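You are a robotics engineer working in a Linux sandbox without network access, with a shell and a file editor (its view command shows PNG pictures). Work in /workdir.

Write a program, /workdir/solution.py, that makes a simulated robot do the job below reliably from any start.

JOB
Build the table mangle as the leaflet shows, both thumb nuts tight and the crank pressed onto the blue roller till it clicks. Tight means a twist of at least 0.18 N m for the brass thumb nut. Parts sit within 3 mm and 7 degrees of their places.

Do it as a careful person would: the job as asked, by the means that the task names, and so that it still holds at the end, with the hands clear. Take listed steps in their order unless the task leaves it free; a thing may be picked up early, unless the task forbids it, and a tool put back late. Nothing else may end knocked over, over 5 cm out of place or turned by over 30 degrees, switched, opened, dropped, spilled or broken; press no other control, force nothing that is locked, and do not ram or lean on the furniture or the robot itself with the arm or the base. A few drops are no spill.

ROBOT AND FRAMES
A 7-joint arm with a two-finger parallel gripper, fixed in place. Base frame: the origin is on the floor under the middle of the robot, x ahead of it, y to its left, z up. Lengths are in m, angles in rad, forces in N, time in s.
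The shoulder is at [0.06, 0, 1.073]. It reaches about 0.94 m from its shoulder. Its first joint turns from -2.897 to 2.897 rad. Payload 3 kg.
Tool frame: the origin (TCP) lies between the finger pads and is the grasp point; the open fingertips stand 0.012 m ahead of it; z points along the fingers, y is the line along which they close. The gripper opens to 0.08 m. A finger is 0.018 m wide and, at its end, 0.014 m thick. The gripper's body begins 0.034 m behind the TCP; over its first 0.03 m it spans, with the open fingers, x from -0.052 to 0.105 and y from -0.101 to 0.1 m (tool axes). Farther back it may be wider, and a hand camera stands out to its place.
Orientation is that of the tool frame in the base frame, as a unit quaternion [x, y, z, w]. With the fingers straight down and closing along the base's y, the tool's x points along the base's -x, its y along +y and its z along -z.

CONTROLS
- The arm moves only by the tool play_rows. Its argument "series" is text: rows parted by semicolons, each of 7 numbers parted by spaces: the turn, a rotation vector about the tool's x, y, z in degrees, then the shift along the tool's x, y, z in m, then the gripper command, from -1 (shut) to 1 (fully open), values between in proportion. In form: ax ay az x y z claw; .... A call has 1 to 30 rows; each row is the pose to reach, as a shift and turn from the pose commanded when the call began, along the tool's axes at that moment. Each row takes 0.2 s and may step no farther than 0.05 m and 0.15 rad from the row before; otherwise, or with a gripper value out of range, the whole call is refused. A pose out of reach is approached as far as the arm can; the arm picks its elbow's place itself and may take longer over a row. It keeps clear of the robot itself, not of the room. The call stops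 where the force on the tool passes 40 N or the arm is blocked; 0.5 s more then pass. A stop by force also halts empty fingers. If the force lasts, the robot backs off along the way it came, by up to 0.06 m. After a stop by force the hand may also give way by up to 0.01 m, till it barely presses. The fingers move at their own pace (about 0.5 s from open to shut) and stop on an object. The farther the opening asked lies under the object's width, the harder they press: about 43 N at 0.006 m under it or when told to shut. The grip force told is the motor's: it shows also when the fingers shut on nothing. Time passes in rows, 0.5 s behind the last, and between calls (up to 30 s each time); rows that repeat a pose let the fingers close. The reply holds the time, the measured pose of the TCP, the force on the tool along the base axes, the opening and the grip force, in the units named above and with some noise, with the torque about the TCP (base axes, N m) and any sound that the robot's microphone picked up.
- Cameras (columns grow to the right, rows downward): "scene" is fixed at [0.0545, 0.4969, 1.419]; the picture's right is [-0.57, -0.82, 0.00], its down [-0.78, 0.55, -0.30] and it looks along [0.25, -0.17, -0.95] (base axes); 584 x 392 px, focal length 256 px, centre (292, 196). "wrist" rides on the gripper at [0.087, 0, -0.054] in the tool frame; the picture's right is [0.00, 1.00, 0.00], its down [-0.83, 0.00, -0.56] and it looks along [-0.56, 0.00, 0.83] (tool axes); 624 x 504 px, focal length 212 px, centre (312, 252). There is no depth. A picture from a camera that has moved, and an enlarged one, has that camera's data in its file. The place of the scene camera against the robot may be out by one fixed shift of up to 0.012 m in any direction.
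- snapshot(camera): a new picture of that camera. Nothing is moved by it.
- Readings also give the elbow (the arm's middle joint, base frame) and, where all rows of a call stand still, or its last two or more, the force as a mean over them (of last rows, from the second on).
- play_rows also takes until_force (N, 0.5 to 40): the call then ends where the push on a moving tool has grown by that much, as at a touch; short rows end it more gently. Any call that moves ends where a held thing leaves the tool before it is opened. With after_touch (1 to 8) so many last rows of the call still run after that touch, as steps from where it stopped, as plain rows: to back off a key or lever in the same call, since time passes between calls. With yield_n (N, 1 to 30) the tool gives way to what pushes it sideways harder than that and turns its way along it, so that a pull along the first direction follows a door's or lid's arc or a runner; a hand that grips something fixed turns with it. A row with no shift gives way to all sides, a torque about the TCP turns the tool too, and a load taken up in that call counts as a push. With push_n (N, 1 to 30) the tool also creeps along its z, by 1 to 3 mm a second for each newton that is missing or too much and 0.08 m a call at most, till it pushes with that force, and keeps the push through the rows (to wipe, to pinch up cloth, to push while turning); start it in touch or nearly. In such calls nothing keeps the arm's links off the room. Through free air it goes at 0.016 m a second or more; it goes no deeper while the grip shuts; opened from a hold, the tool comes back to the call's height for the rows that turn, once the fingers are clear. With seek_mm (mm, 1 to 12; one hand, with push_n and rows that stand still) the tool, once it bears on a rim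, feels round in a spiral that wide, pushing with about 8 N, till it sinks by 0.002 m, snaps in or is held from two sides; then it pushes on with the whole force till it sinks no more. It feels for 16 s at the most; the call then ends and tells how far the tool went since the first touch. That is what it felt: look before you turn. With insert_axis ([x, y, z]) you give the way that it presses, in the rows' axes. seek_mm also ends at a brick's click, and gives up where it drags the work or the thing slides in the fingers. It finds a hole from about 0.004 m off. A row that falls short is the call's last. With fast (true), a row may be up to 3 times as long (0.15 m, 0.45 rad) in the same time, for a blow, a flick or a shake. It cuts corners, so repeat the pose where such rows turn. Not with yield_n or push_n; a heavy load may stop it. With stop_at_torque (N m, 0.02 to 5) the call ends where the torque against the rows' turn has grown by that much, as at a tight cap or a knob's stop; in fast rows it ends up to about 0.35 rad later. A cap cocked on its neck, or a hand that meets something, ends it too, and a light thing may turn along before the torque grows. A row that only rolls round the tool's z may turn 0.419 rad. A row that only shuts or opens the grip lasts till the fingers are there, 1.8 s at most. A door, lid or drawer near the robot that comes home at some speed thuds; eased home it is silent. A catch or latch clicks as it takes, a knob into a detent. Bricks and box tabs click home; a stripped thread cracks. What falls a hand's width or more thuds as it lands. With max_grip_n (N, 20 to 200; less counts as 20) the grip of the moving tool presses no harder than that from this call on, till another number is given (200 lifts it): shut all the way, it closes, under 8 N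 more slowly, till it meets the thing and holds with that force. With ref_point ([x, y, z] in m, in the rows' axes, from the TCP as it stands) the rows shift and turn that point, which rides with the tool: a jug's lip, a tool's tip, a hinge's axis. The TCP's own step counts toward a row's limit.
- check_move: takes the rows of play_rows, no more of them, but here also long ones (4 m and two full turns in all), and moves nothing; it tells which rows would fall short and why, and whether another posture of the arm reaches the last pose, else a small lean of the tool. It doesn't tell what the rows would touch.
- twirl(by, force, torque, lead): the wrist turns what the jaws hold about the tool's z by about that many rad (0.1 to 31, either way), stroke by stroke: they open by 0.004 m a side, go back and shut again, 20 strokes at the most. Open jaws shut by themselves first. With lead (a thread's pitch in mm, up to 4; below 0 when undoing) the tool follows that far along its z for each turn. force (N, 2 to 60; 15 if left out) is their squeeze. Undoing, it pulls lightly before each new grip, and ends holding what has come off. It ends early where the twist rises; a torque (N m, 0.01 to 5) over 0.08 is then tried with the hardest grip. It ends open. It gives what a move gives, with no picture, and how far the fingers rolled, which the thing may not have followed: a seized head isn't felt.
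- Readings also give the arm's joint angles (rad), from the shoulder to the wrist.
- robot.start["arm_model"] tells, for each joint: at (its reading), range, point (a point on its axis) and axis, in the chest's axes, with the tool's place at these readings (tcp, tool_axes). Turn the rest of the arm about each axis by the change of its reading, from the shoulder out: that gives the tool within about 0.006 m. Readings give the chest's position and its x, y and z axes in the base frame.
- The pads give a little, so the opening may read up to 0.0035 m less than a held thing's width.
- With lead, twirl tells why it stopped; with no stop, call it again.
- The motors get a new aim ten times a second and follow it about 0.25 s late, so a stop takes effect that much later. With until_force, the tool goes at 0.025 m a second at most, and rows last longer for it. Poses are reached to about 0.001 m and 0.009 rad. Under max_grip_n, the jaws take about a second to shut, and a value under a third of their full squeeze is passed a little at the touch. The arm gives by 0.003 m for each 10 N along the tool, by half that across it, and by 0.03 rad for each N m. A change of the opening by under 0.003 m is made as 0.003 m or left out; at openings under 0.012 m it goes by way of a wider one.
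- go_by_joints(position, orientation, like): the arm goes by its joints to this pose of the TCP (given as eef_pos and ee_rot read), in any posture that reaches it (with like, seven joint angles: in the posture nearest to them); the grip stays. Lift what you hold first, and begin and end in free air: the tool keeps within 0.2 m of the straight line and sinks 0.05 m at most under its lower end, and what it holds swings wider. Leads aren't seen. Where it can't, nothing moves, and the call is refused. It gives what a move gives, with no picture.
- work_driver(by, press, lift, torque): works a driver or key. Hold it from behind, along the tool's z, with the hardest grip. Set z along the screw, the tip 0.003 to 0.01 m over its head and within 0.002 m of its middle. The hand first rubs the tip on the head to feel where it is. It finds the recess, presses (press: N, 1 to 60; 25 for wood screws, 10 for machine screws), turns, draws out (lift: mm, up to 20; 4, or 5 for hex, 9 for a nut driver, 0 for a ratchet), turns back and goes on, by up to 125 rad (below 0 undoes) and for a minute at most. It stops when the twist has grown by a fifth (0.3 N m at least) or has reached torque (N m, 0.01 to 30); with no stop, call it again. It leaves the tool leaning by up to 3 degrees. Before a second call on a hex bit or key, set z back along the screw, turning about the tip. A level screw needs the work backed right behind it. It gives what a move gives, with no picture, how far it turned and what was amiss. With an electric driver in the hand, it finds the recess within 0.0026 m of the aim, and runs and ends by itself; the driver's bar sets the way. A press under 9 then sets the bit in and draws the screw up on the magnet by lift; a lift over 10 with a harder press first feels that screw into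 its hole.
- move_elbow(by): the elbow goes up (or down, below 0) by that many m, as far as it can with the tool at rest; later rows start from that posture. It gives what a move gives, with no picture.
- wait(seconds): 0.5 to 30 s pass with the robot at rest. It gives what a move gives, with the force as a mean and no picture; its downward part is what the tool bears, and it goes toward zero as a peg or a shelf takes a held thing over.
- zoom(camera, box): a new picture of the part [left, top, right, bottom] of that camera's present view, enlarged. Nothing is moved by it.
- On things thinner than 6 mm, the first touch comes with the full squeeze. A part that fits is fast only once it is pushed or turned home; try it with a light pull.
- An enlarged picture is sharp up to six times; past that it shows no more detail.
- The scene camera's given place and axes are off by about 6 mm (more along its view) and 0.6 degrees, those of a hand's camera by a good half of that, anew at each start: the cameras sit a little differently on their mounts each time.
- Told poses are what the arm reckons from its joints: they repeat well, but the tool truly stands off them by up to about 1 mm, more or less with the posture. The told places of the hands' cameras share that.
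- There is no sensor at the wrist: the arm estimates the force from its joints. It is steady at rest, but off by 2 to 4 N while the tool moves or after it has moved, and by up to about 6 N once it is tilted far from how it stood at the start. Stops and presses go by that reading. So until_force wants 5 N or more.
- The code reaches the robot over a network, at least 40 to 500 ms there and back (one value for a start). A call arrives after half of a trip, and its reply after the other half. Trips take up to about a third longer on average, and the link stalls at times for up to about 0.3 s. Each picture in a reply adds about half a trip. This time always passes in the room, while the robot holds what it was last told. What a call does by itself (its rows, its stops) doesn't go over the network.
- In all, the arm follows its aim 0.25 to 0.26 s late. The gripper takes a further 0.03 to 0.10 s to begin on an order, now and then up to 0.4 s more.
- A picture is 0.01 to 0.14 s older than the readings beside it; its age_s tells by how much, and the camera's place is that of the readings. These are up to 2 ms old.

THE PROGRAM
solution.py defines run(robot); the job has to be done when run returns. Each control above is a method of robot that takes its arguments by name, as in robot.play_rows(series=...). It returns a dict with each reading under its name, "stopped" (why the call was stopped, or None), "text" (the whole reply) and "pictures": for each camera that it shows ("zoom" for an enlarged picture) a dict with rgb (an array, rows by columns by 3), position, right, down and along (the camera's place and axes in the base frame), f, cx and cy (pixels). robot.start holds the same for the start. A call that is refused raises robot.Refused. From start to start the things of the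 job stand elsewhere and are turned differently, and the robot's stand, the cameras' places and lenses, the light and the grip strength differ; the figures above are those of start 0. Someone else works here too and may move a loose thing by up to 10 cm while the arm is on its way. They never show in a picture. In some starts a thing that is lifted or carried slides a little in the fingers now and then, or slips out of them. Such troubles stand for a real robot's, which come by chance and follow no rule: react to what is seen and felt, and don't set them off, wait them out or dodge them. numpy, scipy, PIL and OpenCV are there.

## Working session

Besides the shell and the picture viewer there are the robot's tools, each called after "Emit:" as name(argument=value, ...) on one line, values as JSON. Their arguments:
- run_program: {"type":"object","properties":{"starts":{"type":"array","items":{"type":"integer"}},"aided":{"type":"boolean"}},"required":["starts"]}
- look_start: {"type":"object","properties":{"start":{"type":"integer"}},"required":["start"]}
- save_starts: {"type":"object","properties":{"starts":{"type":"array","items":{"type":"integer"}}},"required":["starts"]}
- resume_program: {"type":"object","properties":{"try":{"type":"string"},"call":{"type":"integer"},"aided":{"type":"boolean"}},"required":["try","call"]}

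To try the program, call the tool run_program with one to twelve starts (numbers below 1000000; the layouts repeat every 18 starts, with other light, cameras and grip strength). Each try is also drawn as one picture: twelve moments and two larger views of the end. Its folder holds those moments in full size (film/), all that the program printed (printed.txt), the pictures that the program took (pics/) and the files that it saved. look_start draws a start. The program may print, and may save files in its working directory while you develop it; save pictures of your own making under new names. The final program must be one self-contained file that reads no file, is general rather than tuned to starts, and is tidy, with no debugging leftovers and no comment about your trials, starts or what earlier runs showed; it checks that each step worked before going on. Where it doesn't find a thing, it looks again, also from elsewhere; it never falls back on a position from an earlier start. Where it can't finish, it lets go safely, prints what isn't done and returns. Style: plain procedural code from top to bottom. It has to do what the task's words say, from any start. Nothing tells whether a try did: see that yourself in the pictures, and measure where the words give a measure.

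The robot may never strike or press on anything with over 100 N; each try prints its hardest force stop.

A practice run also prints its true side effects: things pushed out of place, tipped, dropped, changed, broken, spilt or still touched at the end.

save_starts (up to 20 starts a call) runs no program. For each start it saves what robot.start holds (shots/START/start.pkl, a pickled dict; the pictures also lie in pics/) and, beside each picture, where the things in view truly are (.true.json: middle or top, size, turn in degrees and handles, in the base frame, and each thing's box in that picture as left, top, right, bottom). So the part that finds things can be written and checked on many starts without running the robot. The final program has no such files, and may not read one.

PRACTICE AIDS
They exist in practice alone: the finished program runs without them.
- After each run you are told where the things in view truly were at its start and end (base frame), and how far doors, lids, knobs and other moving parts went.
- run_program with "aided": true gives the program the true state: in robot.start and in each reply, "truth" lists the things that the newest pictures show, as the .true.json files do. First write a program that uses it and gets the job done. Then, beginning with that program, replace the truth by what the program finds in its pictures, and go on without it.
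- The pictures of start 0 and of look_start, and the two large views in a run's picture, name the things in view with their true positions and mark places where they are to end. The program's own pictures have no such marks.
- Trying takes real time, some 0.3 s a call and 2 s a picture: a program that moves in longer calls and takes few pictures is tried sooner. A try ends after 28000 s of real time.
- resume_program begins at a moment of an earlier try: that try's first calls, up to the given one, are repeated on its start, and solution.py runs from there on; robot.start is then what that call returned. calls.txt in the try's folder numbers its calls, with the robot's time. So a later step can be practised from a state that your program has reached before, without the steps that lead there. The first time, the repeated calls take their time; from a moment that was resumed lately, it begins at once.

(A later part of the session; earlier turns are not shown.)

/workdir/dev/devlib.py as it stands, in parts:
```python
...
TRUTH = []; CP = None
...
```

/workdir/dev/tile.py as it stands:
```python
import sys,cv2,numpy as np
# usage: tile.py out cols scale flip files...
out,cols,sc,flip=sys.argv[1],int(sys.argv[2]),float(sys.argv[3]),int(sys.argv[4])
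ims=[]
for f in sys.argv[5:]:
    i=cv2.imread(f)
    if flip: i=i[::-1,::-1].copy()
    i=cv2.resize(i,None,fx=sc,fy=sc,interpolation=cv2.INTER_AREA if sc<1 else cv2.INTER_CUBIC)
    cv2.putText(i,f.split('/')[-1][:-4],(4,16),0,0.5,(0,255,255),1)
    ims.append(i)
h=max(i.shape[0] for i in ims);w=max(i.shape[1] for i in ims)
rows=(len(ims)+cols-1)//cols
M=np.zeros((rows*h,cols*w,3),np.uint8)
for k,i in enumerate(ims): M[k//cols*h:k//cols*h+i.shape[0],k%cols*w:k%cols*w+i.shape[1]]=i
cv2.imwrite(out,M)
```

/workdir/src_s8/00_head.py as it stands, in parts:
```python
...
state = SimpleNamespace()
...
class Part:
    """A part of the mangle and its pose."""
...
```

```bash
cd /workdir && cat src/80_build.py; cat dev/devlib.py; cat dev/build.sh dev/resume.sh
```

```text
# ---------------------------------------------------------------- putting parts in

TIGHT = 0.18
TWO_WAYS = [np.eye(4), turn(Z, 180)]
ANY_WAY = [turn(Z, yaw) for yaw in range(0, 360, 15)]


def frame_from_here(marks, frame):
    """The frame's pose as the hand's camera sees it round the marks, free of the arm's own errors."""
    view = photo(apply(state.frame, marks * MM), 6)
    screens = placed(state.built) + [(SHAPES[state.held.name], view.tool @ state.held.T)]
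    T, share, _ = fit(FRAME, frame, [view], trust(0.7, 0.1), (2.5, 2, 1.5, 1, 0.7, 0.7), screens)
    centre = pose(marks.mean(0) * MM); log('frame here %.2f' % share, g6(inv(state.frame) @ T @ centre, centre)); show(view, FRAME, T)  # dev
    return T if share > 0.4 else frame


def bring_near(step):
    """Carries the held part to where its way in begins, or in front of that, and makes sure of how it lies in the hand.
    Gives the tool's poses at the seat and at the beginning of the way in, both counted from the frame."""
    held = state.held
    for _ in range(4):
        seat, room = seat_for(held.T, held.width, step, 0.045)
        log('seat room %.1f' % room)  # dev
        if room < 0.5:
            held.tries += 1
            raise Trouble("the hand has no room to put the %s in as it holds it" % step.name)
        seat = seat @ inv(held.T)
        ways_in = [shift(z=mm) @ pose(-step.way * (step.depth + STAND_OFF) * MM) @ seat for mm in range(0, 61, 15)]
        front = state.frame @ pose(step.side * step.aside * MM)
        way_in = next((tool for tool in ways_in if not step.aside or free_room(front @ tool) > 5), ways_in[-1])
        carry_to(front @ way_in, [state.frame @ way_in, state.frame @ seat])
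        before = held.T
        look_in_hand()
        if max(distance(before, held.T)) < 2:
            return seat @ before @ inv(held.T), way_in @ before @ inv(held.T)
    raise Trouble("the %s keeps sliding in the fingers" % step.name)


def line_up(step):
    """Brings the held part to its way in and measures it against the frame; gives the tool's pose at the seat."""
    state.held.tries += 1
    seat, way_in = bring_near(step)
    x, _, z = step.place[:3, 3] / MM
    marks = box((x - 15, x + 15), (-30, 30), (90, 160)) if x else box((-110, 110), (-30, 30), (10, 160))
    frame = state.frame
    if step.aside:
        frame = frame_from_here(marks if z > 50 else box((-110, 110), (-70, 0), (10, 60)), frame)
        move(frame @ pose(step.side * step.aside * MM) @ way_in)
        state.way_back = frame[:3, :3] @ step.side, state.aim
        if feel(frame @ way_in, -frame[:3, :3] @ step.side, 7, 25) > 2:
            raise Trouble("the %s met something in front of its place" % step.name)
    state.way_back = -state.frame[:3, :3] @ step.way, state.aim
    return frame_from_here(marks, frame) @ seat


def work_in(seated, step, enough):
    """Feels the held part along its way to the seat till it is within so many millimetres. Where it catches, it is
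    tried a little to each side, first to the side that it is pushed to."""
    way = state.frame[:3, :3] @ step.way
    sides = np.array([Y, np.cross(step.way, Y)]) @ state.frame[:3, :3].T
    beyond = 0 if step.early else 1.5
    for k, aside in enumerate([(0, 0), (1, 0), (-1, 0), (1.8, 0), (0, 1), (0, -1), (-1.8, 0)]):
        goal = pose((aside @ sides + beyond * way) * MM) @ seated
        if k:
            move(pose(-way * (left + 5) * MM) @ goal, step=5)
        left = feel(goal, way, step.force, max(12, step.depth / 5))
        if left - beyond < enough:
            log('WENT IN', step.name, k, ((aside @ sides) @ state.frame[:3, :3]).round(1), 'tool x', (state.aim[:3, 0] @ state.frame[:3, :3]).round(1)) if k else None  # dev
            return
        if not k:
            sides *= np.where(sides @ state.force < 0, -1, 1)[:, None]
        move(pose(-way * (left + 5) * MM) @ goal, step=10)
    raise Trouble("the %s did not go in" % step.name)


def lower_in(step):
    """Lets the held part down into its place and leaves it there."""
    work_in(line_up(step), step, 2)
    shelf = step.name == "feed shelf"
    state.built.append(Part(step.name, raised(let_go(5 if shelf else 3).T, -step.early)))
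    if shelf:
        back_out(45)
    draw_back()


def twist_after_turn():
    """Turns the tool on clockwise by a little, and gives the twist about the vertical that the arm then feels."""
    play([state.aim @ turn(Z, 4)] * 2)
    return state.reply["ft_torque"][2]


def tighten(over_nut):
    """Twirls the nut under the tool down its stud, then turns it on with the hardest grip till it bears a twist
    well over that asked for. The jaws open right then, before they ride over the nut's corners and push it back."""
    for _ in range(3):
        for _ in range(4):
            reply = note(state.robot.twirl(by=31, torque=0.3, lead=1))
            state.aim, state.opening = state.tool, state.width
            log('twirl', reply['stopped'], reply.get('fingers rolled'), on_board(state.tool[:3, 3]))  # dev
            if reply["stopped"]:
                break
        move(pose(over_nut, state.aim[:3, :3]) @ turn(Z, np.clip(np.degrees(-0.5 - state.joints[6]), -170, 170)), step=2)
        idle = np.mean([twist_after_turn() for _ in range(6)][1:])
        set_opening(0)
        twists = []
        while len(twists) < 24 and (len(twists) < 3 or np.mean(twists[-3:]) < 1.6 * TIGHT):
            twists.append(twist_after_turn() - idle)
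        log('TWIST idle %.2f' % idle, np.round(twists, 2), 'w %.1f' % state.width, state.heard)  # dev
        set_opening(37)
        if np.mean(twists[-3:]) >= 1.6 * TIGHT:
            return True
    return False


def screw_on(step):
    """Sets the held nut on its stud, searching round where it meets the stud's tip, and turns it till it is tight."""
    seated = line_up(step)
    if feel(seated, -Z, 8) > 1.5:
        play([state.aim] * 2, push_n=8, seek_mm=3)
        log('seek', state.reply['stopped'], g6(inv(state.frame) @ state.tool, inv(state.frame) @ seated))  # dev
    if (state.tool - seated)[2, 3] > 4 * MM:
        raise Trouble("the thumb nut did not go onto its stud")
    state.built.append(Part(step.name, raised(state.tool @ state.held.T, -step.early)))
    state.held = None
    if not tighten(at_height(state.tool, seated[2, 3] - (step.early - 0.5) * MM)[:3, 3]):
        state.faults.append("a thumb nut did not get tight")
    draw_back()


def press_on(step):
    """Slides the held crank onto the blue roller's shaft and presses till it clicks. The roller, which gives way
    to the push, is drawn back to the middle, and the crank is left to sink till it hangs."""
    seated = line_up(step)
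    way = state.frame[:3, :3] @ step.way
    state.heard = ""
    work_in(seated, step, 3)
    for _ in range(16):
        if "snap" in state.heard or "click" in state.heard:
            break
        play([pose(way * MM) @ state.aim] * 2)
        log('press', on_board(state.tool[:3, 3]), state.force @ state.frame[:3, :3], state.heard)  # dev
    else:
        raise Trouble("the crank did not click")
    state.built.append(Part(step.name, seated @ state.held.T))
    state.held, width = None, state.held.width
    play(line(state.aim, pose(way * ((seated - state.aim)[:3, 3] @ way)) @ state.aim, 2))
    set_opening(width + 6)
    back_out(60)
    note(state.robot.wait(seconds=25))


# ---------------------------------------------------------------- the leaflet's steps

def step_for(name, place, turns, depth, fasten=lower_in, early=0, way=-Z, lean=40, aside=0, side=-Y, force=11):
    """A step: the part's place in the frame, its like turns there, and how far before it the way in begins. The part
    is let go early by so much, and comes to its way in level from a side, from so far aside."""
    seats = [pose(-way * early * MM) @ place @ T for T in turns]
    return SimpleNamespace(name=name, place=place, seats=seats, depth=depth, fasten=fasten, early=early, way=way,
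                           lean=lean, aside=aside, side=side, force=force)


STEPS = [
    step_for("gutter", shift(z=12), TWO_WAYS, 16, early=1, aside=75),
    *[step_for("brass bearing", shift(s * UPRIGHT_X, 0, 30), TWO_WAYS, 38, early=67) for s in ENDS],
    step_for("plain roller", shift(z=51), TWO_WAYS, 95),
    step_for("blue roller", shift(z=89), TWO_WAYS[:1], 57),
    *[step_for("black bearing", shift(s * UPRIGHT_X, 0, 96), TWO_WAYS, 39) for s in ENDS],
    *[step_for("spring", shift(s * UPRIGHT_X, 0, 110), ANY_WAY, 25) for s in ENDS],
    step_for("top bar", shift(z=POST_TOP), TWO_WAYS, 26, aside=70),
    *[step_for("thumb nut", shift(s * UPRIGHT_X, -s * STUD_Y, 142), ANY_WAY, 11, screw_on, early=6, lean=2) for s in ENDS],
    step_for("crank", shift(124.5, 0, 89), [np.eye(4), turn(X, 180)], 18, press_on, way=-X, aside=45, side=X,
             force=8),
    step_for("feed shelf", shift(0, -52, 12), TWO_WAYS, 18, lean=70, aside=48, force=8),
]


def measure(part, step):
    """Looks how a part sits in the frame. Gives its offset from its place in the frame's millimetres and how many
    degrees it is askew, or None where it does not show there."""
    views = [None]
    for _ in range(2):
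        views = look_at(centre_of(part), radius_of(part.name) + (22 if part.name in SMALL else 0), part, views[0])
        frame, share = frame_in(views, (4, 3, 2, 1.5, 1, 0.7))
        if share < 0.3 or distance(frame @ step.place, state.frame @ step.place)[0] > 2.5:
            log('frame in doubt %.2f' % share, g6(frame @ step.place, state.frame @ step.place))  # dev
            follow_frame()
            frame, share = frame_in(views, (4, 3, 2, 1.5, 1, 0.7))
        seen = frame @ inv(state.frame)
        screens = [(FRAME, frame)] + [(SHAPES[other.name], seen @ other.T) for other in state.built if other is not part]
        guesses, belief = [seen @ part.T, frame @ step.place], trust(2, 3)
        if part.name == "crank":
            guesses = [frame @ step.place @ turn(X, angle) for angle in range(-180, 1, 10)]
        elif part.name.endswith("roller"):
            guesses = [frame @ shift(x) @ step.place for x in (-3, 0, 3)]
        elif part.name == "spring":
            guesses, belief = [frame @ shift(z=z) @ step.place for z in (0, 10)], trust((2, 2, 0.03), 3)
        T, share, _ = best_fit(SHAPES[part.name], guesses, views, belief, (3, 2, 1.5, 1, 0.7, 0.5), screens)
        built_log(part, step, inv(frame) @ T, share, views, T, frame)  # dev
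        if share > 0.45:
            part.T = inv(seen) @ T
            return offset_of(inv(frame) @ T, step)
    return None


def offset_of(T, step):
    point = middle_of(step.name) * (step.name != "crank")
    axes = [0] if step.name == "crank" or step.name.endswith("roller") else [2] if len(step.seats) > 2 else [0, 2]
    askew = max(np.degrees(np.arccos(min(1, abs(T[:3, k] @ step.place[:3, k])))) for k in axes)
    return (apply(T, point) - apply(step.place, point)) / MM, askew


def grip_in_frame(part, tools, width, opening):
    """Shuts the jaws on a part that is built in, in the roomiest of the tool's poses; gives that pose."""
    tools = [tool for tool in tools if in_reach(tool, tool @ shift(z=-HOVER))]
    tool = max(tools, key=lambda tool: least_room(PALM, tool, standing()), default=None)
    if tool is None or least_room(PALM, tool, standing()) < 0:
        raise Trouble("the hand cannot get at the %s" % part.name)
    state.opening = opening
    travel(tool @ shift(z=-1.5 * HOVER), [tool])
    close_on(tool, -tool[:3, 2], width)
    return tool


def slide_roller(part, mm):
    """Slides a roller along its axis, holding it by its body, or by the crank's hub once that is on."""
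    by_hub = any(other.name == "crank" for other in state.built)
    z, width = on_board(part.T[:3, 3])[2], 22 if by_hub else 38
    places = [(-31, 0, 0), (31, 180, 0), (-39, 0, -8), (39, 180, -8)]
    if by_hub:
        places = [(127.5 - mm, yaw, tilt) for yaw, tilt in ((180, 22), (180, 28), (0, -28), (0, -34))]
    grip_in_frame(part, [state.frame @ shift(x, 0, z + 3 * by_hub) @ pointing_down(yaw, tilt) for x, yaw, tilt in places],
                  width, width + 12)
    ease_to(pose(state.frame[:3, 0] * mm * MM) @ state.tool)
    set_opening(width + 12)
    draw_back()


def off_its_peg(step):
    """Looks straight down on a step's spring. Gives by how many millimetres it stands off its bearing's peg
    along the rollers, or nought where the picture does not tell."""
    top = state.frame @ step.place @ shift(z=24)
    tools = [top @ shift(z=115) @ pointing_down(yaw) @ pose(-CAMERA[:3, 3]) for yaw in range(0, 360, 30)]
    travel(min(tools, key=lambda tool: distance(tool, state.aim)[1] + 1000 * (not in_reach(tool))))
    view = photo(apply(top, box((-12, 12), (-16, 16), (-24, 0)) * MM), 3)
    frame = frame_in([view], (3, 2, 1.5, 1, 0.7))[0]
    rocked = [frame @ step.place @ shift(z=-13) @ turn(X, degrees) @ shift(z=-1) for degrees in (-5, 0, 5)]
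    bearing, share, _ = best_fit(SHAPES["black bearing"], rocked, [view], trust((1, 1, 0.05), (0.05, 0.05, 3)),
                                 (1.5, 1, 0.7, 0.5), [(FRAME, frame), (SHAPES["spring"], frame @ step.place)])
    guesses = [bearing @ shift(*offset) for offset in box((-1, 0, 1), (-1, 0, 1), (14,))]
    coil, coil_share, _ = best_fit(TOP_COIL, guesses, [view], trust((2, 2, 0.05), 0.05), (1, 0.7, 0.5, 0.4))
    log('PEG %.2f %.2f' % (share, coil_share), ((inv(bearing) @ coil)[:2, 3] / MM).round(2), 'bearing', g6(inv(frame) @ bearing @ shift(z=14), step.place)[:3], 'coil', (apply(inv(frame) @ coil, [0, 0, .021]) / MM).round(1)); show(view, TOP_COIL, coil); show(view, 'black bearing', bearing, 1)  # dev
    return (inv(bearing) @ coil)[0, 3] / MM * (min(share, coil_share) > 0.5)


def centre_spring(number):
    """A spring has play on its peg, and so has its bearing in the frame. So that the two do not add up,
    the spring is set in the middle of the peg."""
    spring = state.built[number]
    for _ in range(3):
        off = off_its_peg(STEPS[number])
        if not 0.5 < abs(off) < 2.5:
            return
        x = apply(inv(state.frame), centre_of(spring))[0] / MM
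        tool = grip_in_frame(spring, [state.frame @ shift(x, 0, 130) @ pointing_down(yaw) for yaw in (90, -90)], 17.6, 26)
        across = pose(-state.frame[:3, 0] * off * MM)
        ease_to(raised(across @ tool, 1))
        log('CENTRE spring %.1f' % off, g6(inv(state.frame) @ state.tool, inv(state.frame) @ across @ tool))  # dev
        spring.T = across @ spring.T
        set_opening(26)
        draw_back()


def centre_roller(number):
    """A roller has play along its axis and can creep; this keeps it in the middle."""
    part, step = state.built[number], STEPS[number]
    for _ in range(3):
        found = measure(part, step)
        if found is None or abs(found[0][0]) < 1.3:
            return
        log('CENTRE', part.name, found[0])  # dev
        slide_roller(part, -found[0][0])


def confirm(number):
    """Checks that a step's part sits in its place. One that does not, or turns up elsewhere, counts as loose again."""
    part, step = state.built[number], STEPS[number]
    if step.name.endswith("roller"):
        centre_roller(number)
    if step.name == "spring":
        centre_spring(number)
    found = measure(part, step)
    if sits_well(found, 2.8) or step.fasten is not lower_in:
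        return
    lacking = missing().count(step.name)
    state.built.remove(part)
    if found:
        state.loose.append(part)
    else:
        survey()
        if missing().count(step.name) > lacking:
            return state.built.append(part)
    raise Trouble("the %s does not sit as it should" % step.name)


def sits_well(found, mm):
    return found is not None and np.linalg.norm(found[0]) < mm and found[1] < 7


def after_slip(step):
    """A part that slipped out right over its place may have fallen into it, and is looked for there first."""
    part, state.slipped = state.slipped, None
    place = state.frame @ step.place
    if part.name == step.name and np.linalg.norm((part.T - place)[:2, 3]) < 12 * MM:
        if step.fasten is lower_in:
            state.built.append(Part(step.name, place))
        elif step.fasten is screw_on:
            state.loose.append(Part(step.name, raised(place, step.early)))


def carry_out(number):
    """One step of the leaflet, tried again where something goes wrong."""
    step = STEPS[number]
    checkpoint(); log('=====', number, step.name)  # dev
    for _ in range(8):
        try:
            draw_back()
            if state.slipped:
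                after_slip(step)
            if len(state.built) == number:
                if state.held and state.held.tries == 1:
                    follow_frame()
                if state.held and (state.held.tries > 1 or state.held.name != step.name):
                    put_down()
                if not state.held:
                    if step.name == "black bearing":
                        centre_roller(BLUE_ROLLER)
                    fetch(step)
                step.fasten(step)
            return confirm(number)
        except (Trouble, state.robot.Refused) as trouble:
            print("Trying again: %s." % trouble)
            log('TROUBLE', trouble); checkpoint()  # dev
    raise Trouble("the %s could not be fitted" % step.name)


BLUE_ROLLER = 4


def inspect():
    """A last look at all that is built."""
    centre_roller(BLUE_ROLLER)
    for part, step in zip(state.built, STEPS):
        if not sits_well(measure(part, step), 3):
            state.faults.append("the %s may not sit in its place" % step.name)


def clear_hand():
    """Sets down what is still held and takes the hand well away."""
    draw_back()
    if state.held:
        put_down()
    state.opening = FULL_OPENING
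    travel(state.board @ shift(0, -170, 280) @ pointing_down(-90))


def begin(robot):
    arm = {key: np.array(value) for key, value in robot.start["arm_model"].items()}
    arm["chest"] = np.array(robot.start["chest position"])
    vars(state).update(robot=robot, arm=arm, shoulder=arm["chest"] + arm["point"][0], mount=np.eye(4),
                       focal=robot.start["pictures"]["wrist"]["f"], opening=FULL_OPENING, heard="", way_back=None,
                       built=[], loose=[], leaflet=[], held=None, faults=[], surveys=0, unfound=None, slipped=None,
                       failed=[])
    note(robot.start)
    state.aim = state.tool


def run(robot):
    robot = Spy(robot)  # dev
    resume(robot) if CP else None  # dev
    if not CP:  # dev
        begin(robot)
    try:
        if not CP:  # dev
            find_frame()
        for number in range(len(state.built), len(STEPS)):
            carry_out(number)
        inspect()
    except (Trouble, robot.Refused) as trouble:
        state.faults.append(str(trouble))
    try:
        if state.leaflet:
            clear_hand()
    except (Trouble, robot.Refused) as trouble:
        state.faults.append(str(trouble))
    if len(state.built) < len(STEPS):
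        state.faults.append("still to be fitted: " + ", ".join(step.name for step in STEPS[len(state.built):]))
    print("Not done: %s." % "; ".join(state.faults) if state.faults else "The mangle is built.")
    report()  # dev

# ---- dev helpers
import json, os, time
np.set_printoptions(precision=2, suppress=True, linewidth=190)
TRUTH = []; CP = None
NAME = {'mangle gutter':'gutter','drive roller':'blue roller','coil spring':'spring','mangle top bar':'top bar','brass thumb nut':'thumb nut','black roller crank':'crank'}
def g6(A, B): d = gap(A, B); return np.r_[d[:3] / MM, np.degrees(d[3:])].round(1)
def log(*a):
    with open('log.txt', 'a') as f: print('[%d]' % getattr(state, 'calls', 0), *a, file=f)
def show(view, shape, T, back=0):
    im = view.rgb[:, :, ::-1].copy()
    if shape is not None:
        for p in edge_points(SHAPES[shape] if isinstance(shape, str) else shape, T, view, view.screens)[1]:
            cv2.circle(im, tuple(int(round(x * 8)) for x in p - .5), 7, (0, 255, 0), -1, cv2.LINE_AA, 3)
    cv2.imwrite('s%03d.jpg' % (state.calls - back), im)
def keep_view(v, name, **extra):
    cv2.imwrite(name + '.png', v.rgb[:, :, ::-1])
    json.dump(dict(position=v.told[:3,3].tolist(), right=v.told[:3,0].tolist(), down=v.told[:3,1].tolist(), along=v.told[:3,2].tolist(), f=v.f, cx=v.centre[0], cy=v.centre[1], width=state.width, **extra), open(name + '.json', 'w'))
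def keep_views(views, name):
    for i, v in enumerate(views): keep_view(v, '%s%03d_%d' % (name, state.calls, i))
    checkpoint(quiet=True)
def checkpoint(quiet=False):
    import pickle
    d = {k: getattr(state, k) for k in ('mount','frame','aim','opening','focal','arm','shoulder','grey','calls','way_back','faults','surveys','unfound','slipped','joints','leaflet','board') if hasattr(state, k)}
    d.update(built=[(p.name, p.T) for p in state.built], loose=[(p.name, p.T) for p in state.loose], held=state.held, truth=TRUTH)
    pickle.dump(d, open('cp%03d.pkl' % state.calls, 'wb'))
    if not quiet: log('CHECKPOINT cpu %.0f' % time.process_time())
def nearest_truth(p, name=None):
    ts = [t for t in TRUTH if t['call'] >= state.calls - 2 and t['n'] in SHAPES and name in (None, t['n'])]
    return min(ts, key=lambda t: np.linalg.norm(t['centre'] - p)) if ts else None
def seen_log(best, score, spot, views):
    p = centre_of(best) if best else spot; t = nearest_truth(p)
    log('match', best and best.name, '%.2f' % score, on_board(p).round(), best and 'lean %.0f' % lean_of(best.name, best.T), t and 'truth %s T%d %s' % (t['n'], t['tilt'], ((p - t['centre']) / MM).round(1)))
    show(views[1], best and best.name, best and best.T)
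    if not best or score < .7 or (t and t['n'] != best.name): keep_views(views, 'close')
def built_log(part, step, rel, share, views, T, frame):
    t = nearest_truth(centre_of(part), part.name); o = offset_of(rel, step); F = [u for u in TRUTH if 'frame' in u['n']]
    tr = ''
    if t and F:
        R = state.frame[:3, :3]; tr = 'truth %s T%d' % ((((np.array(t['centre']) - F[0]['centre']) @ R) / MM + [0, -9, 79] - apply(step.place, middle_of(part.name)) / MM).round(1), t['tilt'])
    log('SITS %s %.2f' % (part.name, share), o[0].round(1), '%.1f' % o[1], tr, 'frame', g6(inv(state.frame) @ frame @ step.place, step.place)[:3]); show(views[1], part.name, T)
    if share < .6: keep_views(views, 'sits')
class Spy:
    def __init__(s, r): s.r = r; s.start = r.start; s.Refused = r.Refused; state.calls = 0; s.eat(r.start)
    def eat(s, rep):
        for t in rep.get('truth') or []:
            n = NAME.get(t['name'], t['name'])
            TRUTH[:] = [u for u in TRUTH if not (u['n'] == n and (n not in SMALL or np.linalg.norm(np.subtract(u['centre'], t['centre'])) < .01))] + [dict(t, n=n, call=state.calls)]
        return rep
    def __getattr__(s, n):
        def f(**k):
            state.calls += 1; rep = s.eat(getattr(s.r, n)(**k))
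            with open('replies.txt', 'a') as g: print(state.calls, n, {a: b for a, b in k.items() if a != 'series'}, rep['text'].replace('\n', ' | ') if n != 'zoom' else '', file=g)
            if n != 'zoom':
                tail = rep['text'].split('chest axes')[-1].partition('\n')[2].replace('\n', ' | ')
                if tail and n != 'twirl' and not ('until_force' in k and tail.startswith('stopped in row') and 'grown' in tail and 'heard' not in tail): log('   TEXT', tail[:200])
            return rep
        return f
def resume(robot):
    import pickle, base64
    d = pickle.loads(base64.b64decode(CP))
    vars(state).update(robot=robot, heard='', unfound=None, slipped=None, failed=[]); note(robot.start)
    TRUTH[:] = d.pop('truth', TRUTH); d.pop('joints', None)
    for k, v in d.items(): setattr(state, k, [Part(*p) for p in v] if k in ('built', 'loose') else v)
def report():
    log('END', state.faults, 'cpu %.0f' % time.process_time(), 't', state.reply['t'])
#!/bin/sh
cd /workdir; cat src/[0-8]*.py dev/devlib.py "$@" > solution.py; python -c "import solution"; python -m pyflakes solution.py 2>/dev/null | grep -v "imported but"
#!/bin/sh
# usage: resume.sh checkpoint.pkl extra.py
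cd /workdir; cp="$1"; shift; cat src/[0-8]*.py dev/devlib.py "$@" > solution.py; echo "CP = '$(base64 -w0 $cp)'" >> solution.py; python -c "import solution"
```

```bash
cd /workdir && cp -r src src_s9 && python - <<'E'
import re
s=open('dev/devlib.py').read()
s=s.replace("'surveys','unfound','slipped','joints'","'surveys','unfound','joints','failed'")
s=s.replace("held=state.held, truth=TRUTH)","held=state.held, truth=TRUTH, slipped=state.slipped and (state.slipped.name, state.slipped.T))")
s=s.replace("    for k, v in d.items(): setattr(state, k, [Part(*p) for p in v] if k in ('built', 'loose') else v)","    for k, v in d.items(): setattr(state, k, [Part(*p) for p in v] if k in ('built', 'loose') else v and Part(*v) if k == 'slipped' else v)")
open('dev/devlib.py','w').write(s)
E
cat dev/off.py; cat dev/lg.sh; cat dev/o_gut.py; ls runs/035_start77 | head -50
```

```text
import sys,json,glob,os,time,pickle
for f in sorted(glob.glob('/workdir/src/[0-8]*.py')): exec(compile(open(f).read(),f,'exec'))
np.set_printoptions(precision=2,suppress=True,linewidth=190)
_s=pickle.load(open('/workdir/shots/0/start.pkl','rb'))
state.arm={k:np.array(v) for k,v in _s['arm_model'].items()}; state.arm['chest']=np.array(_s['chest position']); state.shoulder=state.arm['chest']+state.arm['point'][0]
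state.mount=np.eye(4); state.focal=212; state.leaflet=[]
def load(n,width=None):
    d=json.load(open(n+'.json')); d['rgb']=cv2.imread(n+'.png')[:,:,::-1].copy()
    state.width=width if width is not None else d.get('width',80); v=as_view(d); v.meta=d; v.name='/'.join(n.split('/')[-2:]); return v
def true_frame(d):
    f=[t for t in json.load(open(d+'/truth.json')) if 'frame' in t['name']][0]
    return pose([*f['centre'][:2],.729])@turn(Z,f['yaw'])@shift(0,9,0)
def use(d):
    state.mount,state.frame=np.load(f'/workdir/dev/cal/{os.path.basename(d)}.npy')
def overlay(v,items,screens=()):
    im=v.rgb[:,:,::-1].copy()
    for shape,T in items:
        Q,px,n=edge_points(shape,T,v,[*v.screens,*screens])
        for p in px: cv2.circle(im,tuple(int(round(x*8)) for x in p-.5),7,(0,255,0),-1,cv2.LINE_AA,3)
    cv2.putText(im,getattr(v,'name',''),(4,16),0,.55,(0,255,255),1); return im
def sheet(ims,cols,sc=1,out='/workdir/dev/t.png'):
    ims=[cv2.resize(i,None,fx=sc,fy=sc,interpolation=cv2.INTER_AREA) for i in ims]
    h=max(i.shape[0] for i in ims); w=max(i.shape[1] for i in ims)
    ims=[np.pad(i,((0,h-i.shape[0]),(0,w-i.shape[1]),(0,0))) for i in ims]
    while len(ims)%cols: ims.append(ims[0]*0)
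    cv2.imwrite(out,np.vstack([np.hstack(ims[i:i+cols]) for i in range(0,len(ims),cols)]))
def g6(A,B): d=gap(A,B); return np.r_[d[:3]/MM,np.degrees(d[3:])]
NAME={'mangle gutter':'gutter','drive roller':'blue roller','coil spring':'spring','mangle top bar':'top bar','brass thumb nut':'thumb nut','black roller crank':'crank'}
def truths(d):
    out=[]
    for t in json.load(open(d+'/truth.json')):
        n=NAME.get(t['name'],t['name'])
        if n in SHAPES: out.append((n,np.array(t['centre']),t))
    return out
def mosaic(d,i):
    a,b=load(f'{d}/survey{i}0'),load(f'{d}/survey{i}1'); f=a.f*.75
    def span(v): return (np.array([[0,0],[624,504]])-v.centre)/v.f
    lo=np.minimum(span(a)[0],span(b)[0]); hi=np.maximum(span(a)[1],span(b)[1]); lo[0]=max(span(a)[0,0],span(b)[0,0]); hi[0]=min(span(a)[1,0],span(b)[1,0])
    size=((hi-lo)*f).astype(int); g=np.stack(np.meshgrid(np.arange(size[0]),np.arange(size[1])),-1)+.5; flat=g/f+lo
    im=sample(a.rgb,flat*a.f+a.centre); pb=flat*b.f+b.centre; m=inside(b,pb,0)&~inside(a,flat*a.f+a.centre,0); im[m]=sample(b.rgb,pb)[m]
    state.width=80; v=as_view(dict(a.meta,rgb=im,f=f,cx=-lo[0]*f,cy=-lo[1]*f)); v.name=f'{d[-2:]}/{i}'; return v
def log(*a): print(*a)
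def restore(f):
    d=pickle.load(open(f,'rb')); d.pop('truth',None)
    for k,v in d.items(): setattr(state,k,[Part(*p) for p in v] if k in('built','loose') else v)
    state.width=state.held.width if state.held else state.opening; state.tool=state.aim
def paths(f):
    for l in open(f):
        q0,aim,ser,q1=json.loads(l); aim=np.array(aim)
        rows=[np.array(r.split(),float) for r in ser.split(';')]
        yield np.array(q0),[aim@pose(r[3:6],Rotation.from_rotvec(np.radians(r[:3])).as_matrix()) for r in rows],np.array(q1)
def seen_log(*a): pass
def show(*a): pass
def keep_views(*a): pass
def built_log(*a): pass
def checkpoint(*a): pass
def zoom_file(run, call):
    zs=[int(l.split()[0]) for l in open(f'{run}/replies.txt') if l.split()[1]=='zoom']
    return sorted(glob.glob(f'{run}/pics/*zoom*.png'),key=lambda f:int(os.path.basename(f).split('_')[0]))[zs.index(call)][:-4]
#!/bin/sh
# usage: lg.sh rundir first last : log lines of calls first..last without the noise
awk -v a=${2:-0} -v b=${3:-99999} '{n=substr($1,2)+0} n>=a&&n<=b' /workdir/runs/$1/log.txt | grep -v "^\[[0-9]*\]    \(still\|brass\|black\|spring\|thumb\|crank\|gutter\|plain\|blue\|top\|feed\)\|CHECKPOINT\|TEXT stopped in row [0-9]*: the force on the tool changed" | sed 's/stopped in row .*tool  /STOP /' | cut -c1-${4:-170}
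exec(open('/workdir/dev/off.py').read())
import re
def gutter_views(run):
    L=open(f'{run}/log.txt').read(); i=L.index('grip gutter'); c=int(L[:i].rsplit('[',1)[1].split(']')[0])
    hov=int(re.search(r'\[(\d+)\] hover',L[i:])[1]); inh=int(re.search(r'\[(\d+)\] in hand',L[i:])[1])
    cp=[f for f in sorted(glob.glob(f'{run}/cp*.pkl')) if int(f[-7:-4])<=c][-1]; restore(cp)
    t=[t for t in pickle.load(open(cp,'rb'))['truth'] if t['n']=='gutter'][0]
    T0=resting('gutter',turn(Z,t['yaw']),np.array(t['centre']))
    state.width=80; vs=[load(zoom_file(run,k),80) for k in (c-2,c)]
    return T0,vs,load(zoom_file(run,hov),69),load(zoom_file(run,inh),55.4)
if __name__=='__main__':
  ims=[]
  for run in sys.argv[1:]:
    T0,vs,hov,inh=gutter_views(run)
    T=fit(SHAPES['gutter'],T0,vs,trust((6,6,.3),(.1,.1,8)),(3,2,1.5,1,.7))[0]; print(run,g6(inv(T0)@T,np.eye(4)))
    for v in [vs[0],hov,inh]:
        e=apply(inv(T),v.camera[:3,3])/MM; s=np.sign(apply(inv(T),inh.tool[:3,3])[0])
        xs=np.arange(70,104,1/12); ys=np.arange(-32,32,1/6); G=np.dstack(np.meshgrid(ys,s*xs,[16.]))[...,[1,0,2]]
        im=sample(v.rgb,project(v,apply(T,G*MM)))[:,:,::-1].copy()
        for x in range(72,104,4): cv2.line(im,(0,(x-70)*12),(30,(x-70)*12),(0,255,0)); cv2.putText(im,str(x),(32,(x-70)*12+4),0,.4,(0,255,0))
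        cv2.putText(im,'%s eye %d %d'%(run[-7:],s*e[0],e[2]),(100,14),0,.5,(0,255,255)); ims.append(im)
  sheet(ims,6,.75)
calls.txt
cp012.pkl
cp018.pkl
cp085.pkl
cp114.pkl
cp126.pkl
film
film.png
log.txt
pics
printed.txt
replies.txt
s024.jpg
s028.jpg
s032.jpg
s036.jpg
s040.jpg
s044.jpg
s048.jpg
s052.jpg
s056.jpg
s060.jpg
s062.jpg
s066.jpg
s069.jpg
s070.jpg
s076.jpg
s085.jpg
s089.jpg
s091.jpg
s095.jpg
s100.jpg
s102.jpg
s103.jpg
s114.jpg
s118.jpg
s121.jpg
s125.jpg
solution.py
wide018_0.json
wide018_0.png
wide018_1.json
wide018_1.png
wide018_2.json
wide018_2.png
```

```bash
cd /workdir && tail -n 14 runs/035_start77/log.txt | cut -c1-220; tail -n 5 runs/035_start77/replies.txt | cut -c1-700; echo; tail -n 14 runs/035_start83/log.txt | cut -c1-220; tail -n 5 runs/035_start83/replies.txt | cut -c1-700
```

```text
[103] frame here 0.85 [-0.4  0.3  0.7  0.1  0.  -0. ]
[108] feel 47.3 left 0.1 F [ 1.1 -2.3 -0.3] None [-0.2 -0.3  0.1 -0.1  0.1  0. ]
[114] SITS brass bearing 0.89 [0.6 0.4 0.4] 0.4 truth [ 0.3 -0.3 -0.9] T0 frame [-0.2 -0.  -0.5]
[114] CHECKPOINT cpu 127
[114] ===== 2 brass bearing
[118]    brass bearing False e0.90 c1.00 lean 0 True
[118] match brass bearing 0.90 [-150. -261.    8.] lean 0 truth brass bearing T0 [ 0.8 -0.   1. ]
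[118] grip brass bearing [ 0 -3  7] [1. 0. 0.] tilt 10 37
[121] hover fit 0.92 [-0.3  0.2  0.8  0.7  0.2  0.1]
[123] feel 30.0 left -0.0 F [ 0.2 -0.8  0.3] None [-0.1 -0.  -0.  -0.2  0.  -0.2]
[124] gripped w 22.8 of 23.0 F [ 0.6 -0.7  0.6] [ 0.1  0.  -0.  -0.1  0.2 -0.3]
[125] in hand 0.90/0.90 w 22.8 [ 0.2  0.   0.6 -0.1 -0.1 -0.1] [-0.2  0.1  1.  -0.2  0.2 -0.2]
[126]    TEXT stopped in row 5: the held thing left the tool; the commanded pose is now the measured one
[126] TROUBLE the brass bearing has slipped out of the fingers
122 play_rows {} t: 283.3 | eef_pos: [0.2073, 0.4431, 0.7745] | ee_rot: [0.532, 0.841, 0.05, -0.079] | ft_force: [1.3, -1.2, 0.3] | ft_torque: [0.3, 0.1, -0.04] | grip_width: 0.0368 | finger_force: 0.0 | joint angles: [1.386, 0.415, -0.04, 2.473, 0.911, 0.168, 1.585] | elbow: [0.1009, 0.199, 1.329] | joints allow a turn about the tool's z of: [0.698, -6.283] | chest position: [-0.0001, 0.0, 1.0731] | chest axes: [[1.0, 0.0, 0.0], [0.0, 1.0, 0.0], [0.0, 0.0, 1.0]]
123 play_rows {'until_force': 8} t: 285.4 | eef_pos: [0.2078, 0.4433, 0.7446] | ee_rot: [0.532, 0.841, 0.05, -0.079] | ft_force: [0.2, -0.8, 0.3] | ft_torque: [0.18, -0.12, 0.21] | grip_width: 0.0368 | finger_force: 0.0 | joint angles: [1.333, 0.511, 0.026, 2.419, 1.031, 0.119, 1.463] | elbow: [0.1108, 0.221, 1.308] | joints allow a turn about the tool's z of: [0.698, -6.283] | chest position: [-0.0001, 0.0, 1.0731] | chest axes: [[1.0, 0.0, 0.0], [0.0, 1.0, 0.0], [0.0, 0.0, 1.0]]
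124 play_rows {} t: 286.4 | eef_pos: [0.2079, 0.4433, 0.7446] | ee_rot: [0.533, 0.841, 0.05, -0.079] | ft_force: [0.6, -0.7, 0.6] | mean force: [0.47, -0.79, 0.44] | ft_torque: [0.17, -0.1, 0.22] | grip_width: 0.0228 | finger_force: 25.4 | joint angles: [1.333, 0.511, 0.024, 2.419, 1.031, 0.12, 1.463] | elbow: [0.1108, 0.221, 1.308] | joints allow a turn about the tool's z of: [0.698, -6.283] | chest position: [-0.0001, 0.0, 1.0731] | chest axes: [[1.0, 0.0, 0.0], [0.0, 1.0, 0.0], [0.0, 0.0, 1.0]]
125 zoom {'camera': 'wrist', 'box': [238, 274, 377, 387]} 
126 play_rows {} t: 288.5 | eef_pos: [0.2077, 0.443, 0.7823] | ee_rot: [0.533, 0.841, 0.05, -0.079] | ft_force: [1.5, -3.4, 0.7] | ft_torque: [0.35, 0.08, -0.21] | grip_width: 0.0 | finger_force: 19.4 | joint angles: [1.428, 0.393, -0.084, 2.482, 0.902, 0.188, 1.599] | elbow: [0.095, 0.194, 1.3329] | joints allow a turn about the tool's z of: [0.524, -6.283] | chest position: [-0.0001, 0.0, 1.0731] | chest axes: [[1.0, 0.0, 0.0], [0.0, 1.0, 0.0], [0.0, 0.0, 1.0]] | stopped in row 5: the held thing left the tool; the commanded pose is now the measured one

[227] SITS blue roller 0.92 [ 0.7 -0.2 -0.6] 0.2 truth [-0.4 -0.5  0. ] T90 frame [-0.1  0.2 -0. ]
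[231] SITS blue roller 0.90 [ 0.7 -0.1 -0.5] 0.4 truth [-0.4 -0.5  0. ] T90 frame [-0.2  0.1  0.1]
[231] CHECKPOINT cpu 162
[231] ===== 5 black bearing
[235] SITS blue roller 0.91 [ 0.7 -0.2 -0.5] 0.3 truth [-0.4 -0.5  0. ] T90 frame [-0.2  0.1 -0. ]
[239]    black bearing False e0.94 c1.00 lean 0 True
[239] match black bearing 0.94 [-390. -189.   12.] lean 0 truth black bearing T0 [-1.1 -0.1 -0.4]
[239] grip black bearing [ 0.  0. 28.] [1. 0. 0.] tilt -10 23
[241] hover fit 0.98 [-0.4  0.1  0.1  0.2  0.1 -0.2]
[243] feel 30.0 left -0.2 F [-0.7  0.5  1.8] None [ 0.1  0.7 -0.2 -0.2 -0.1 -0.1]
[244] gripped w 7.7 of 9.0 F [-0.9 -0.1  1.6] [ 0.3 -0.6 -0.2  0.2  0.2  0. ]
[245] in hand 0.90/0.91 w 7.7 [-0.6 -0.1  0.2 -0.1 -0.  -0.8] [-1.1 -0.1 -0.   0.  -2.7 -0.7]
[246]    TEXT stopped in row 4: the held thing left the tool; the commanded pose is now the measured one
[246] TROUBLE the black bearing has slipped out of the fingers
242 play_rows {} t: 588.0 | eef_pos: [0.5612, -0.0563, 0.7861] | ee_rot: [0.381, 0.921, -0.031, 0.077] | ft_force: [-0.5, -1.3, -0.1] | ft_torque: [-0.02, -0.06, -0.16] | grip_width: 0.0227 | finger_force: 0.0 | joint angles: [-0.178, 0.429, 0.016, 2.407, -0.552, 0.197, 1.157] | elbow: [0.2641, -0.0351, 1.3261] | joints allow a turn about the tool's z of: [2.094, -5.236] | chest position: [-0.0001, -0.0, 1.073] | chest axes: [[1.0, 0.0, 0.0], [0.0, 1.0, 0.0], [0.0, 0.0, 1.0]]
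243 play_rows {'until_force': 8} t: 590.5 | eef_pos: [0.561, -0.0566, 0.7559] | ee_rot: [0.382, 0.921, -0.032, 0.077] | ft_force: [-0.7, 0.5, 1.8] | ft_torque: [-0.11, -0.12, 0.13] | grip_width: 0.0227 | finger_force: 0.0 | joint angles: [-0.148, 0.518, -0.028, 2.372, -0.625, 0.14, 1.229] | elbow: [0.2849, -0.036, 1.3072] | joints allow a turn about the tool's z of: [2.269, -5.236] | chest position: [-0.0001, -0.0, 1.073] | chest axes: [[1.0, 0.0, 0.0], [0.0, 1.0, 0.0], [0.0, 0.0, 1.0]]
244 play_rows {} t: 591.9 | eef_pos: [0.5609, -0.0567, 0.7559] | ee_rot: [0.381, 0.921, -0.031, 0.077] | ft_force: [-0.9, -0.1, 1.6] | mean force: [-0.83, 0.05, 1.72] | ft_torque: [-0.04, -0.05, 0.07] | grip_width: 0.0077 | finger_force: 43.1 | joint angles: [-0.148, 0.518, -0.028, 2.372, -0.623, 0.14, 1.229] | elbow: [0.2849, -0.036, 1.3072] | joints allow a turn about the tool's z of: [2.269, -5.236] | chest position: [-0.0001, -0.0, 1.073] | chest axes: [[1.0, 0.0, 0.0], [0.0, 1.0, 0.0], [0.0, 0.0, 1.0]]
245 zoom {'camera': 'wrist', 'box': [235, 263, 376, 377]} 
246 play_rows {} t: 594.6 | eef_pos: [0.5607, -0.0564, 0.7927] | ee_rot: [0.381, 0.921, -0.031, 0.078] | ft_force: [-0.7, 0.0, -1.3] | ft_torque: [0.02, 0.07, -0.1] | grip_width: 0.0 | finger_force: 32.8 | joint angles: [-0.206, 0.41, 0.044, 2.414, -0.564, 0.211, 1.162] | elbow: [0.2581, -0.0379, 1.3299] | joints allow a turn about the tool's z of: [2.094, -5.236] | chest position: [-0.0002, -0.0, 1.073] | chest axes: [[1.0, 0.0, 0.0001], [0.0, 1.0, 0.0], [-0.0001, 0.0, 1.0]] | stopped in row 4: the held thing left the tool; the commanded pose is now the measured one
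```

```bash
cd /workdir && sh dev/lg.sh 035_start82 60 260 200 | head -120; ls runs/035_start82 | grep -v "^s[0-9]" | head -100 | tr '\n' ' '
```

```text
[63] match gutter 0.83 [ 164. -233.    7.] lean 0 truth gutter T0 [-0.9 -1.1 -0.6]
[63] grip gutter [47.  0. 20.] [0. 1. 0.] tilt 8 69.4
[65] hover fit 0.92 [-0.1  1.  -0.  -0.2 -0.1  0.7]
[67] feel 30.0 left -0.2 F [-0.2 -0.2  0.7] None [-0.2 -0.2 -0.2 -0.1  0.  -0.1]
[68] gripped w 55.4 of 55.4 F [-0.2 -0.4  0.6] [-0.4 -0.2 -0.2  0.   0.1 -0.1]
[69] in hand 0.69/0.74 w 55.4 [ 0.1  0.2 -0.2  0.   0.1 -0.3] [ 0.5  0.1 -0.6  0.2 -1.3 -0.2]
[70] seat room 6.0
[72] in hand 0.78/0.82 w 55.4 [-0.   0.  -0.  -0.   0.1  0.1] [ 0.3  0.   0.6 -0.1 -1.1  0. ]
[73] frame here 0.77 [-0.4  0.5 -0.  -0.1 -0.1 -0.1]
[78] feel 75.0 left 0.4 F [-1.9  0.5 -0.1] None [ 0.2 -0.4  0.1 -0.   0.3 -0.1]
[79] frame here 0.85 [-0.5  0.3  0.4 -0.1 -0.1 -0. ]
[82] feel 26.0 left -0.1 F [ 0.2  1.3 -0.3] None [ 0.1  0.2 -0.1  0.   0.2 -0.1]
[88] SITS gutter 0.85 [ 0.2 -0.1  0.2] 2.8 truth [-0.2 -0.5  0.8] T0 frame [-0.3  0.4  0. ]
[88] ===== 1 brass bearing
[92] match brass bearing 0.86 [-229. -154.    8.] lean 0 truth brass bearing T0 [ 0.2 -1.1  0.8]
[92] grip brass bearing [ 0 -3  7] [1. 0. 0.] tilt 10 37
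[94] hover fit 0.03 [-0.5 -0.1  0.1 -0.   0.1 -0.5]
[94] TROUBLE the brass bearing is no longer where it was
[100] frame in survey 0.87 [ 0.3 -0.5 -0.4 -0.1  0.   0.1]
[100] survey, large done; missing ['brass bearing']
[100] spot [-167.   46.    8.] len 28 area 228 [] ['brass bearing']
[100] DETOUR [ 0.55  0.45 -0.05  1.57 -0.07  1.47 -0.25] [250.   -97.18 279.99] [-138.97   91.86  139.32] 29.724884582801558
[105] match None 0.50 [-167.   46.    8.] None truth top bar T0 [ 83.1 -29.8  -5.1]
[105] spot [-178. -225.    8.] len 37 area 196 [] []
[105] spot [217.   1.   8.] len 50 area 132 [] []
[105] survey done; missing ['brass bearing']
[109] match brass bearing 0.88 [-352. -163.    8.] lean 0 truth brass bearing T0 [ 0.7 -1.   1.2]
[109] grip brass bearing [ 0 -3  7] [1. 0. 0.] tilt 10 37
[111] hover fit 0.94 [-0.4  0.3 -0.1 -0.4 -0.3 -0.1]
[113] feel 30.0 left 0.2 F [-1.6 -1.4  1. ] None [-0.1  0.8  0.2 -0.1 -0.2  0.1]
[114] gripped w 22.9 of 23.0 F [-1.3 -1.8  1.1] [ 0.6  0.4 -0.2 -0.2 -0.   0.1]
[115] seat room 6.9
[118] in hand 0.89/0.90 w 22.9 [-0.8  0.   0.  -0.1 -0.2  0. ] [-1.2  0.   0.3 -0.3 -0.4  0.1]
[119] frame here 0.84 [-0.3  0.8  0.9 -0.   0.  -0. ]
[124] feel 47.0 left -0.1 F [-0.8  0.3  0.7] None [ 0.2 -0.2 -0.1 -0.2 -0.1  0.1]
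[127] elbow 0.013 [ 0.74  0.63  0.32  1.74 -0.37  0.66 -2.65] [ 0.4 -0.  -0.7 -0.2  0.1  0.1]
[131] SITS brass bearing 0.89 [0.2 0.  0.3] 1.0 truth [ 0.1 -0.3 -0.9] T0 frame [ 0.1  0.1 -0.1]
[131] ===== 2 brass bearing
[137] frame in survey 0.82 [ 0.3  0.1 -0.7 -0.   0.  -0. ]
[137] survey, large done; missing ['brass bearing']
[137] spot [-187. -228.    8.] len 48 area 436 [] []
[137] spot [-157. -248.    8.] len 23 area 184 [] []
[137] spot [213.   3.   8.] len 21 area 73 [] []
[137] spot [418.   3.   8.] len 25 area 64 [] []
[137] survey done; missing ['brass bearing']
[137] TROUBLE no brass bearing was found
[143] frame in survey 0.84 [ 0.3 -0.1 -0.8 -0.1  0.1  0.1]
[143] survey, large done; missing ['brass bearing']
[143] spot [-184. -225.    8.] len 41 area 283 [] []
[143] spot [218.   2.   8.] len 51 area 129 [] []
[143] spot [217. -74.   8.] len 52 area 32 [] []
[143] survey done; missing ['brass bearing']
[143] TROUBLE no brass bearing was found
[149] frame in survey 0.85 [ 0.2 -0.2 -0.6 -0.1  0.   0.1]
[149] survey, large done; missing ['brass bearing']
[149] spot [-177. -226.    8.] len 36 area 239 [] []
[149] spot [-167.   47.    8.] len 28 area 206 [] ['brass bearing']
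[149] DETOUR [ 0.78  0.47 -0.34  1.57  0.05  1.46 -0.33] [250.   -97.18 279.99] [-139.7    92.51  139.32] 29.072147492696118
[154] match None 0.50 [-167.   47.    8.] None truth brass bearing T0 [-13.   80.2 -29.1]
[154] spot [217.   1.   8.] len 48 area 141 [] []
[154] spot [216. -76.   8.] len 51 area 87 [] []
[154] spot [-408. -259.    8.] len 13 area 58 [] ['brass bearing']
[158] match brass bearing 0.52 [-409. -257.   15.] lean 74 truth black bearing T90 [-24.7  97.1  11.6]
[158] spot [201. -68.   8.] len 21 area 27 [] []
[158] survey done; missing []
[162] match brass bearing 0.52 [-409. -250.   15.] lean 76 truth black bearing T90 [-19.6 102.7  11.8]
[166] match None 0.50 [-409. -257.   15.] None truth black bearing T90 [-24.7  97.1  11.6]
[172] frame in survey 0.84 [ 0.3  0.  -0.4 -0.1 -0.  -0. ]
[172] survey, large done; missing ['brass bearing']
[172] spot [-188. -228.    8.] len 49 area 401 [] []
[172] spot [-153. -247.    8.] len 20 area 89 [] []
[172] spot [-379.   26.    8.] len 21 area 46 [] []
[172] spot [418.   3.   8.] len 26 area 41 [] []
[172] survey done; missing ['brass bearing']
[172] TROUBLE no brass bearing was found
[178] frame in survey 0.86 [ 0.2 -0.2 -0.6 -0.1  0.1  0.1]
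[178] survey, large done; missing ['brass bearing']
[178] spot [-183. -239.    8.] len 23 area 193 [] []
[178] spot [217.   2.   8.] len 51 area 123 [] []
[178] spot [419.   5.   8.] len 17 area 39 [] []
[178] survey done; missing ['brass bearing']
[178] TROUBLE no brass bearing was found
[184] frame in survey 0.85 [ 0.3 -0.4 -0.4 -0.1  0.   0.1]
[184] survey, large done; missing ['brass bearing']
[184] spot [-177. -226.    8.] len 36 area 257 [] []
[184] spot [-167.   47.    8.] len 28 area 243 [] ['brass bearing']
[184] DETOUR [ 0.96  0.51 -0.56  1.57  0.14  1.48 -0.39] [250.   -97.18 279.99] [-139.12   92.07  139.32] 29.523217983444066
[189] match None 0.50 [-167.   47.    8.] None truth brass bearing T0 [-12.9  79.5 -29.1]
[189] spot [216.   1.   8.] len 49 area 136 [] []
[189] spot [199. -67.   8.] len 18 area 32 [] []
[189] survey done; missing ['brass bearing']
[189] TROUBLE no brass bearing was found
[195] frame in survey 0.84 [ 0.3 -0.3 -0.5 -0.1 -0.  -0.1]
[195] survey, large done; missing ['brass bearing']
[195] spot [-188. -227.    8.] len 47 area 434 [] []
[195] spot [-153. -249.    8.] len 21 area 101 [] []
[195] spot [427. -73.   8.] len 38 area 41 [] []
[195] spot [422.   3.   8.] len 21 area 30 [] []
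[195] survey done; missing ['brass bearing']
[195] TROUBLE no brass bearing was found
[201] frame in survey 0.83 [ 0.4 -0.2 -0.7 -0.1  0.1 -0. ]
[201] survey, large done; missing ['brass bearing']
[201] spot [-184. -225.    8.] len 41 area 256 [] []
[201] spot [219.   1.   8.] len 48 area 121 [] []
[201] spot [425. -71.   8.] len 27 area 45 [] []
[201] spot [419.   3.   8.] len 19 area 43 [] []
[201] survey done; missing ['brass bearing']
[201] TROUBLE no brass bearing was found
[207] frame in survey 0.86 [ 0.1 -0.5 -0.4 -0.1  0.   0.1]
[207] survey, large done; missing ['brass bearing']
[207] spot [-177. -229.    8.] len 35 area 300 [] []
[207] spot [-167.   48.    8.] len 28 area 208 [] ['brass bearing']
[211] match None 0.50 [-167.   48.    8.] None truth brass bearing T0 [-12.3  80.8 -29.1]
[211] spot [217.   1.   8.] len 49 area 124 [] []
[211] survey done; missing ['brass bearing']
[211] TROUBLE no brass bearing was found
[212] END ['the brass bearing could not be fitted', 'still to be fitted: brass bearing, plain roller, blue roller, black bearing, black bearing, spring, spring, top bar, thumb nut, thumb nut, crank, f
calls.txt close055_0.json close055_0.png close055_1.json close055_1.png close105_0.json close105_0.png close105_1.json close105_1.png close154_0.json close154_0.png close154_1.json close154_1.png close158_0.json close158_0.png close158_1.json close158_1.png close162_0.json close162_0.png close162_1.json close162_1.png close166_0.json close166_0.png close166_1.json close166_1.png close189_0.json close189_0.png close189_1.json close189_1.png close211_0.json close211_0.png close211_1.json close211_1.png cp012.pkl cp018.pkl cp055.pkl cp088.pkl cp094.pkl cp100.pkl cp105.pkl cp131.pkl cp137.pkl cp143.pkl cp149.pkl cp154.pkl cp158.pkl cp162.pkl cp166.pkl cp172.pkl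 cp178.pkl cp184.pkl cp189.pkl cp195.pkl cp201.pkl cp207.pkl cp211.pkl film film.png log.txt pics printed.txt replies.txt solution.py wide018_0.json wide018_0.png wide018_1.json wide018_1.png wide018_2.json wide018_2.png wide100_0.json wide100_0.png wide100_1.json wide100_1.png wide100_2.json wide100_2.png wide137_0.json wide137_0.png wide137_1.json wide137_1.png wide137_2.json wide137_2.png wide143_0.json wide143_0.png wide143_1.json wide143_1.png wide143_2.json wide143_2.png wide149_0.json wide149_0.png wide149_1.json wide149_1.png wide149_2.json wide149_2.png wide172_0.json wide172_0.png wide172_1.json wide172_1.png wide172_2.json wide172_2.png wide178_0.json 
```

```bash
cd /workdir && python dev/tile.py dev/t.png 3 1 0 runs/035_start82/wide018_*.png runs/035_start82/wide137_*.png
```

```text
(no output)
```

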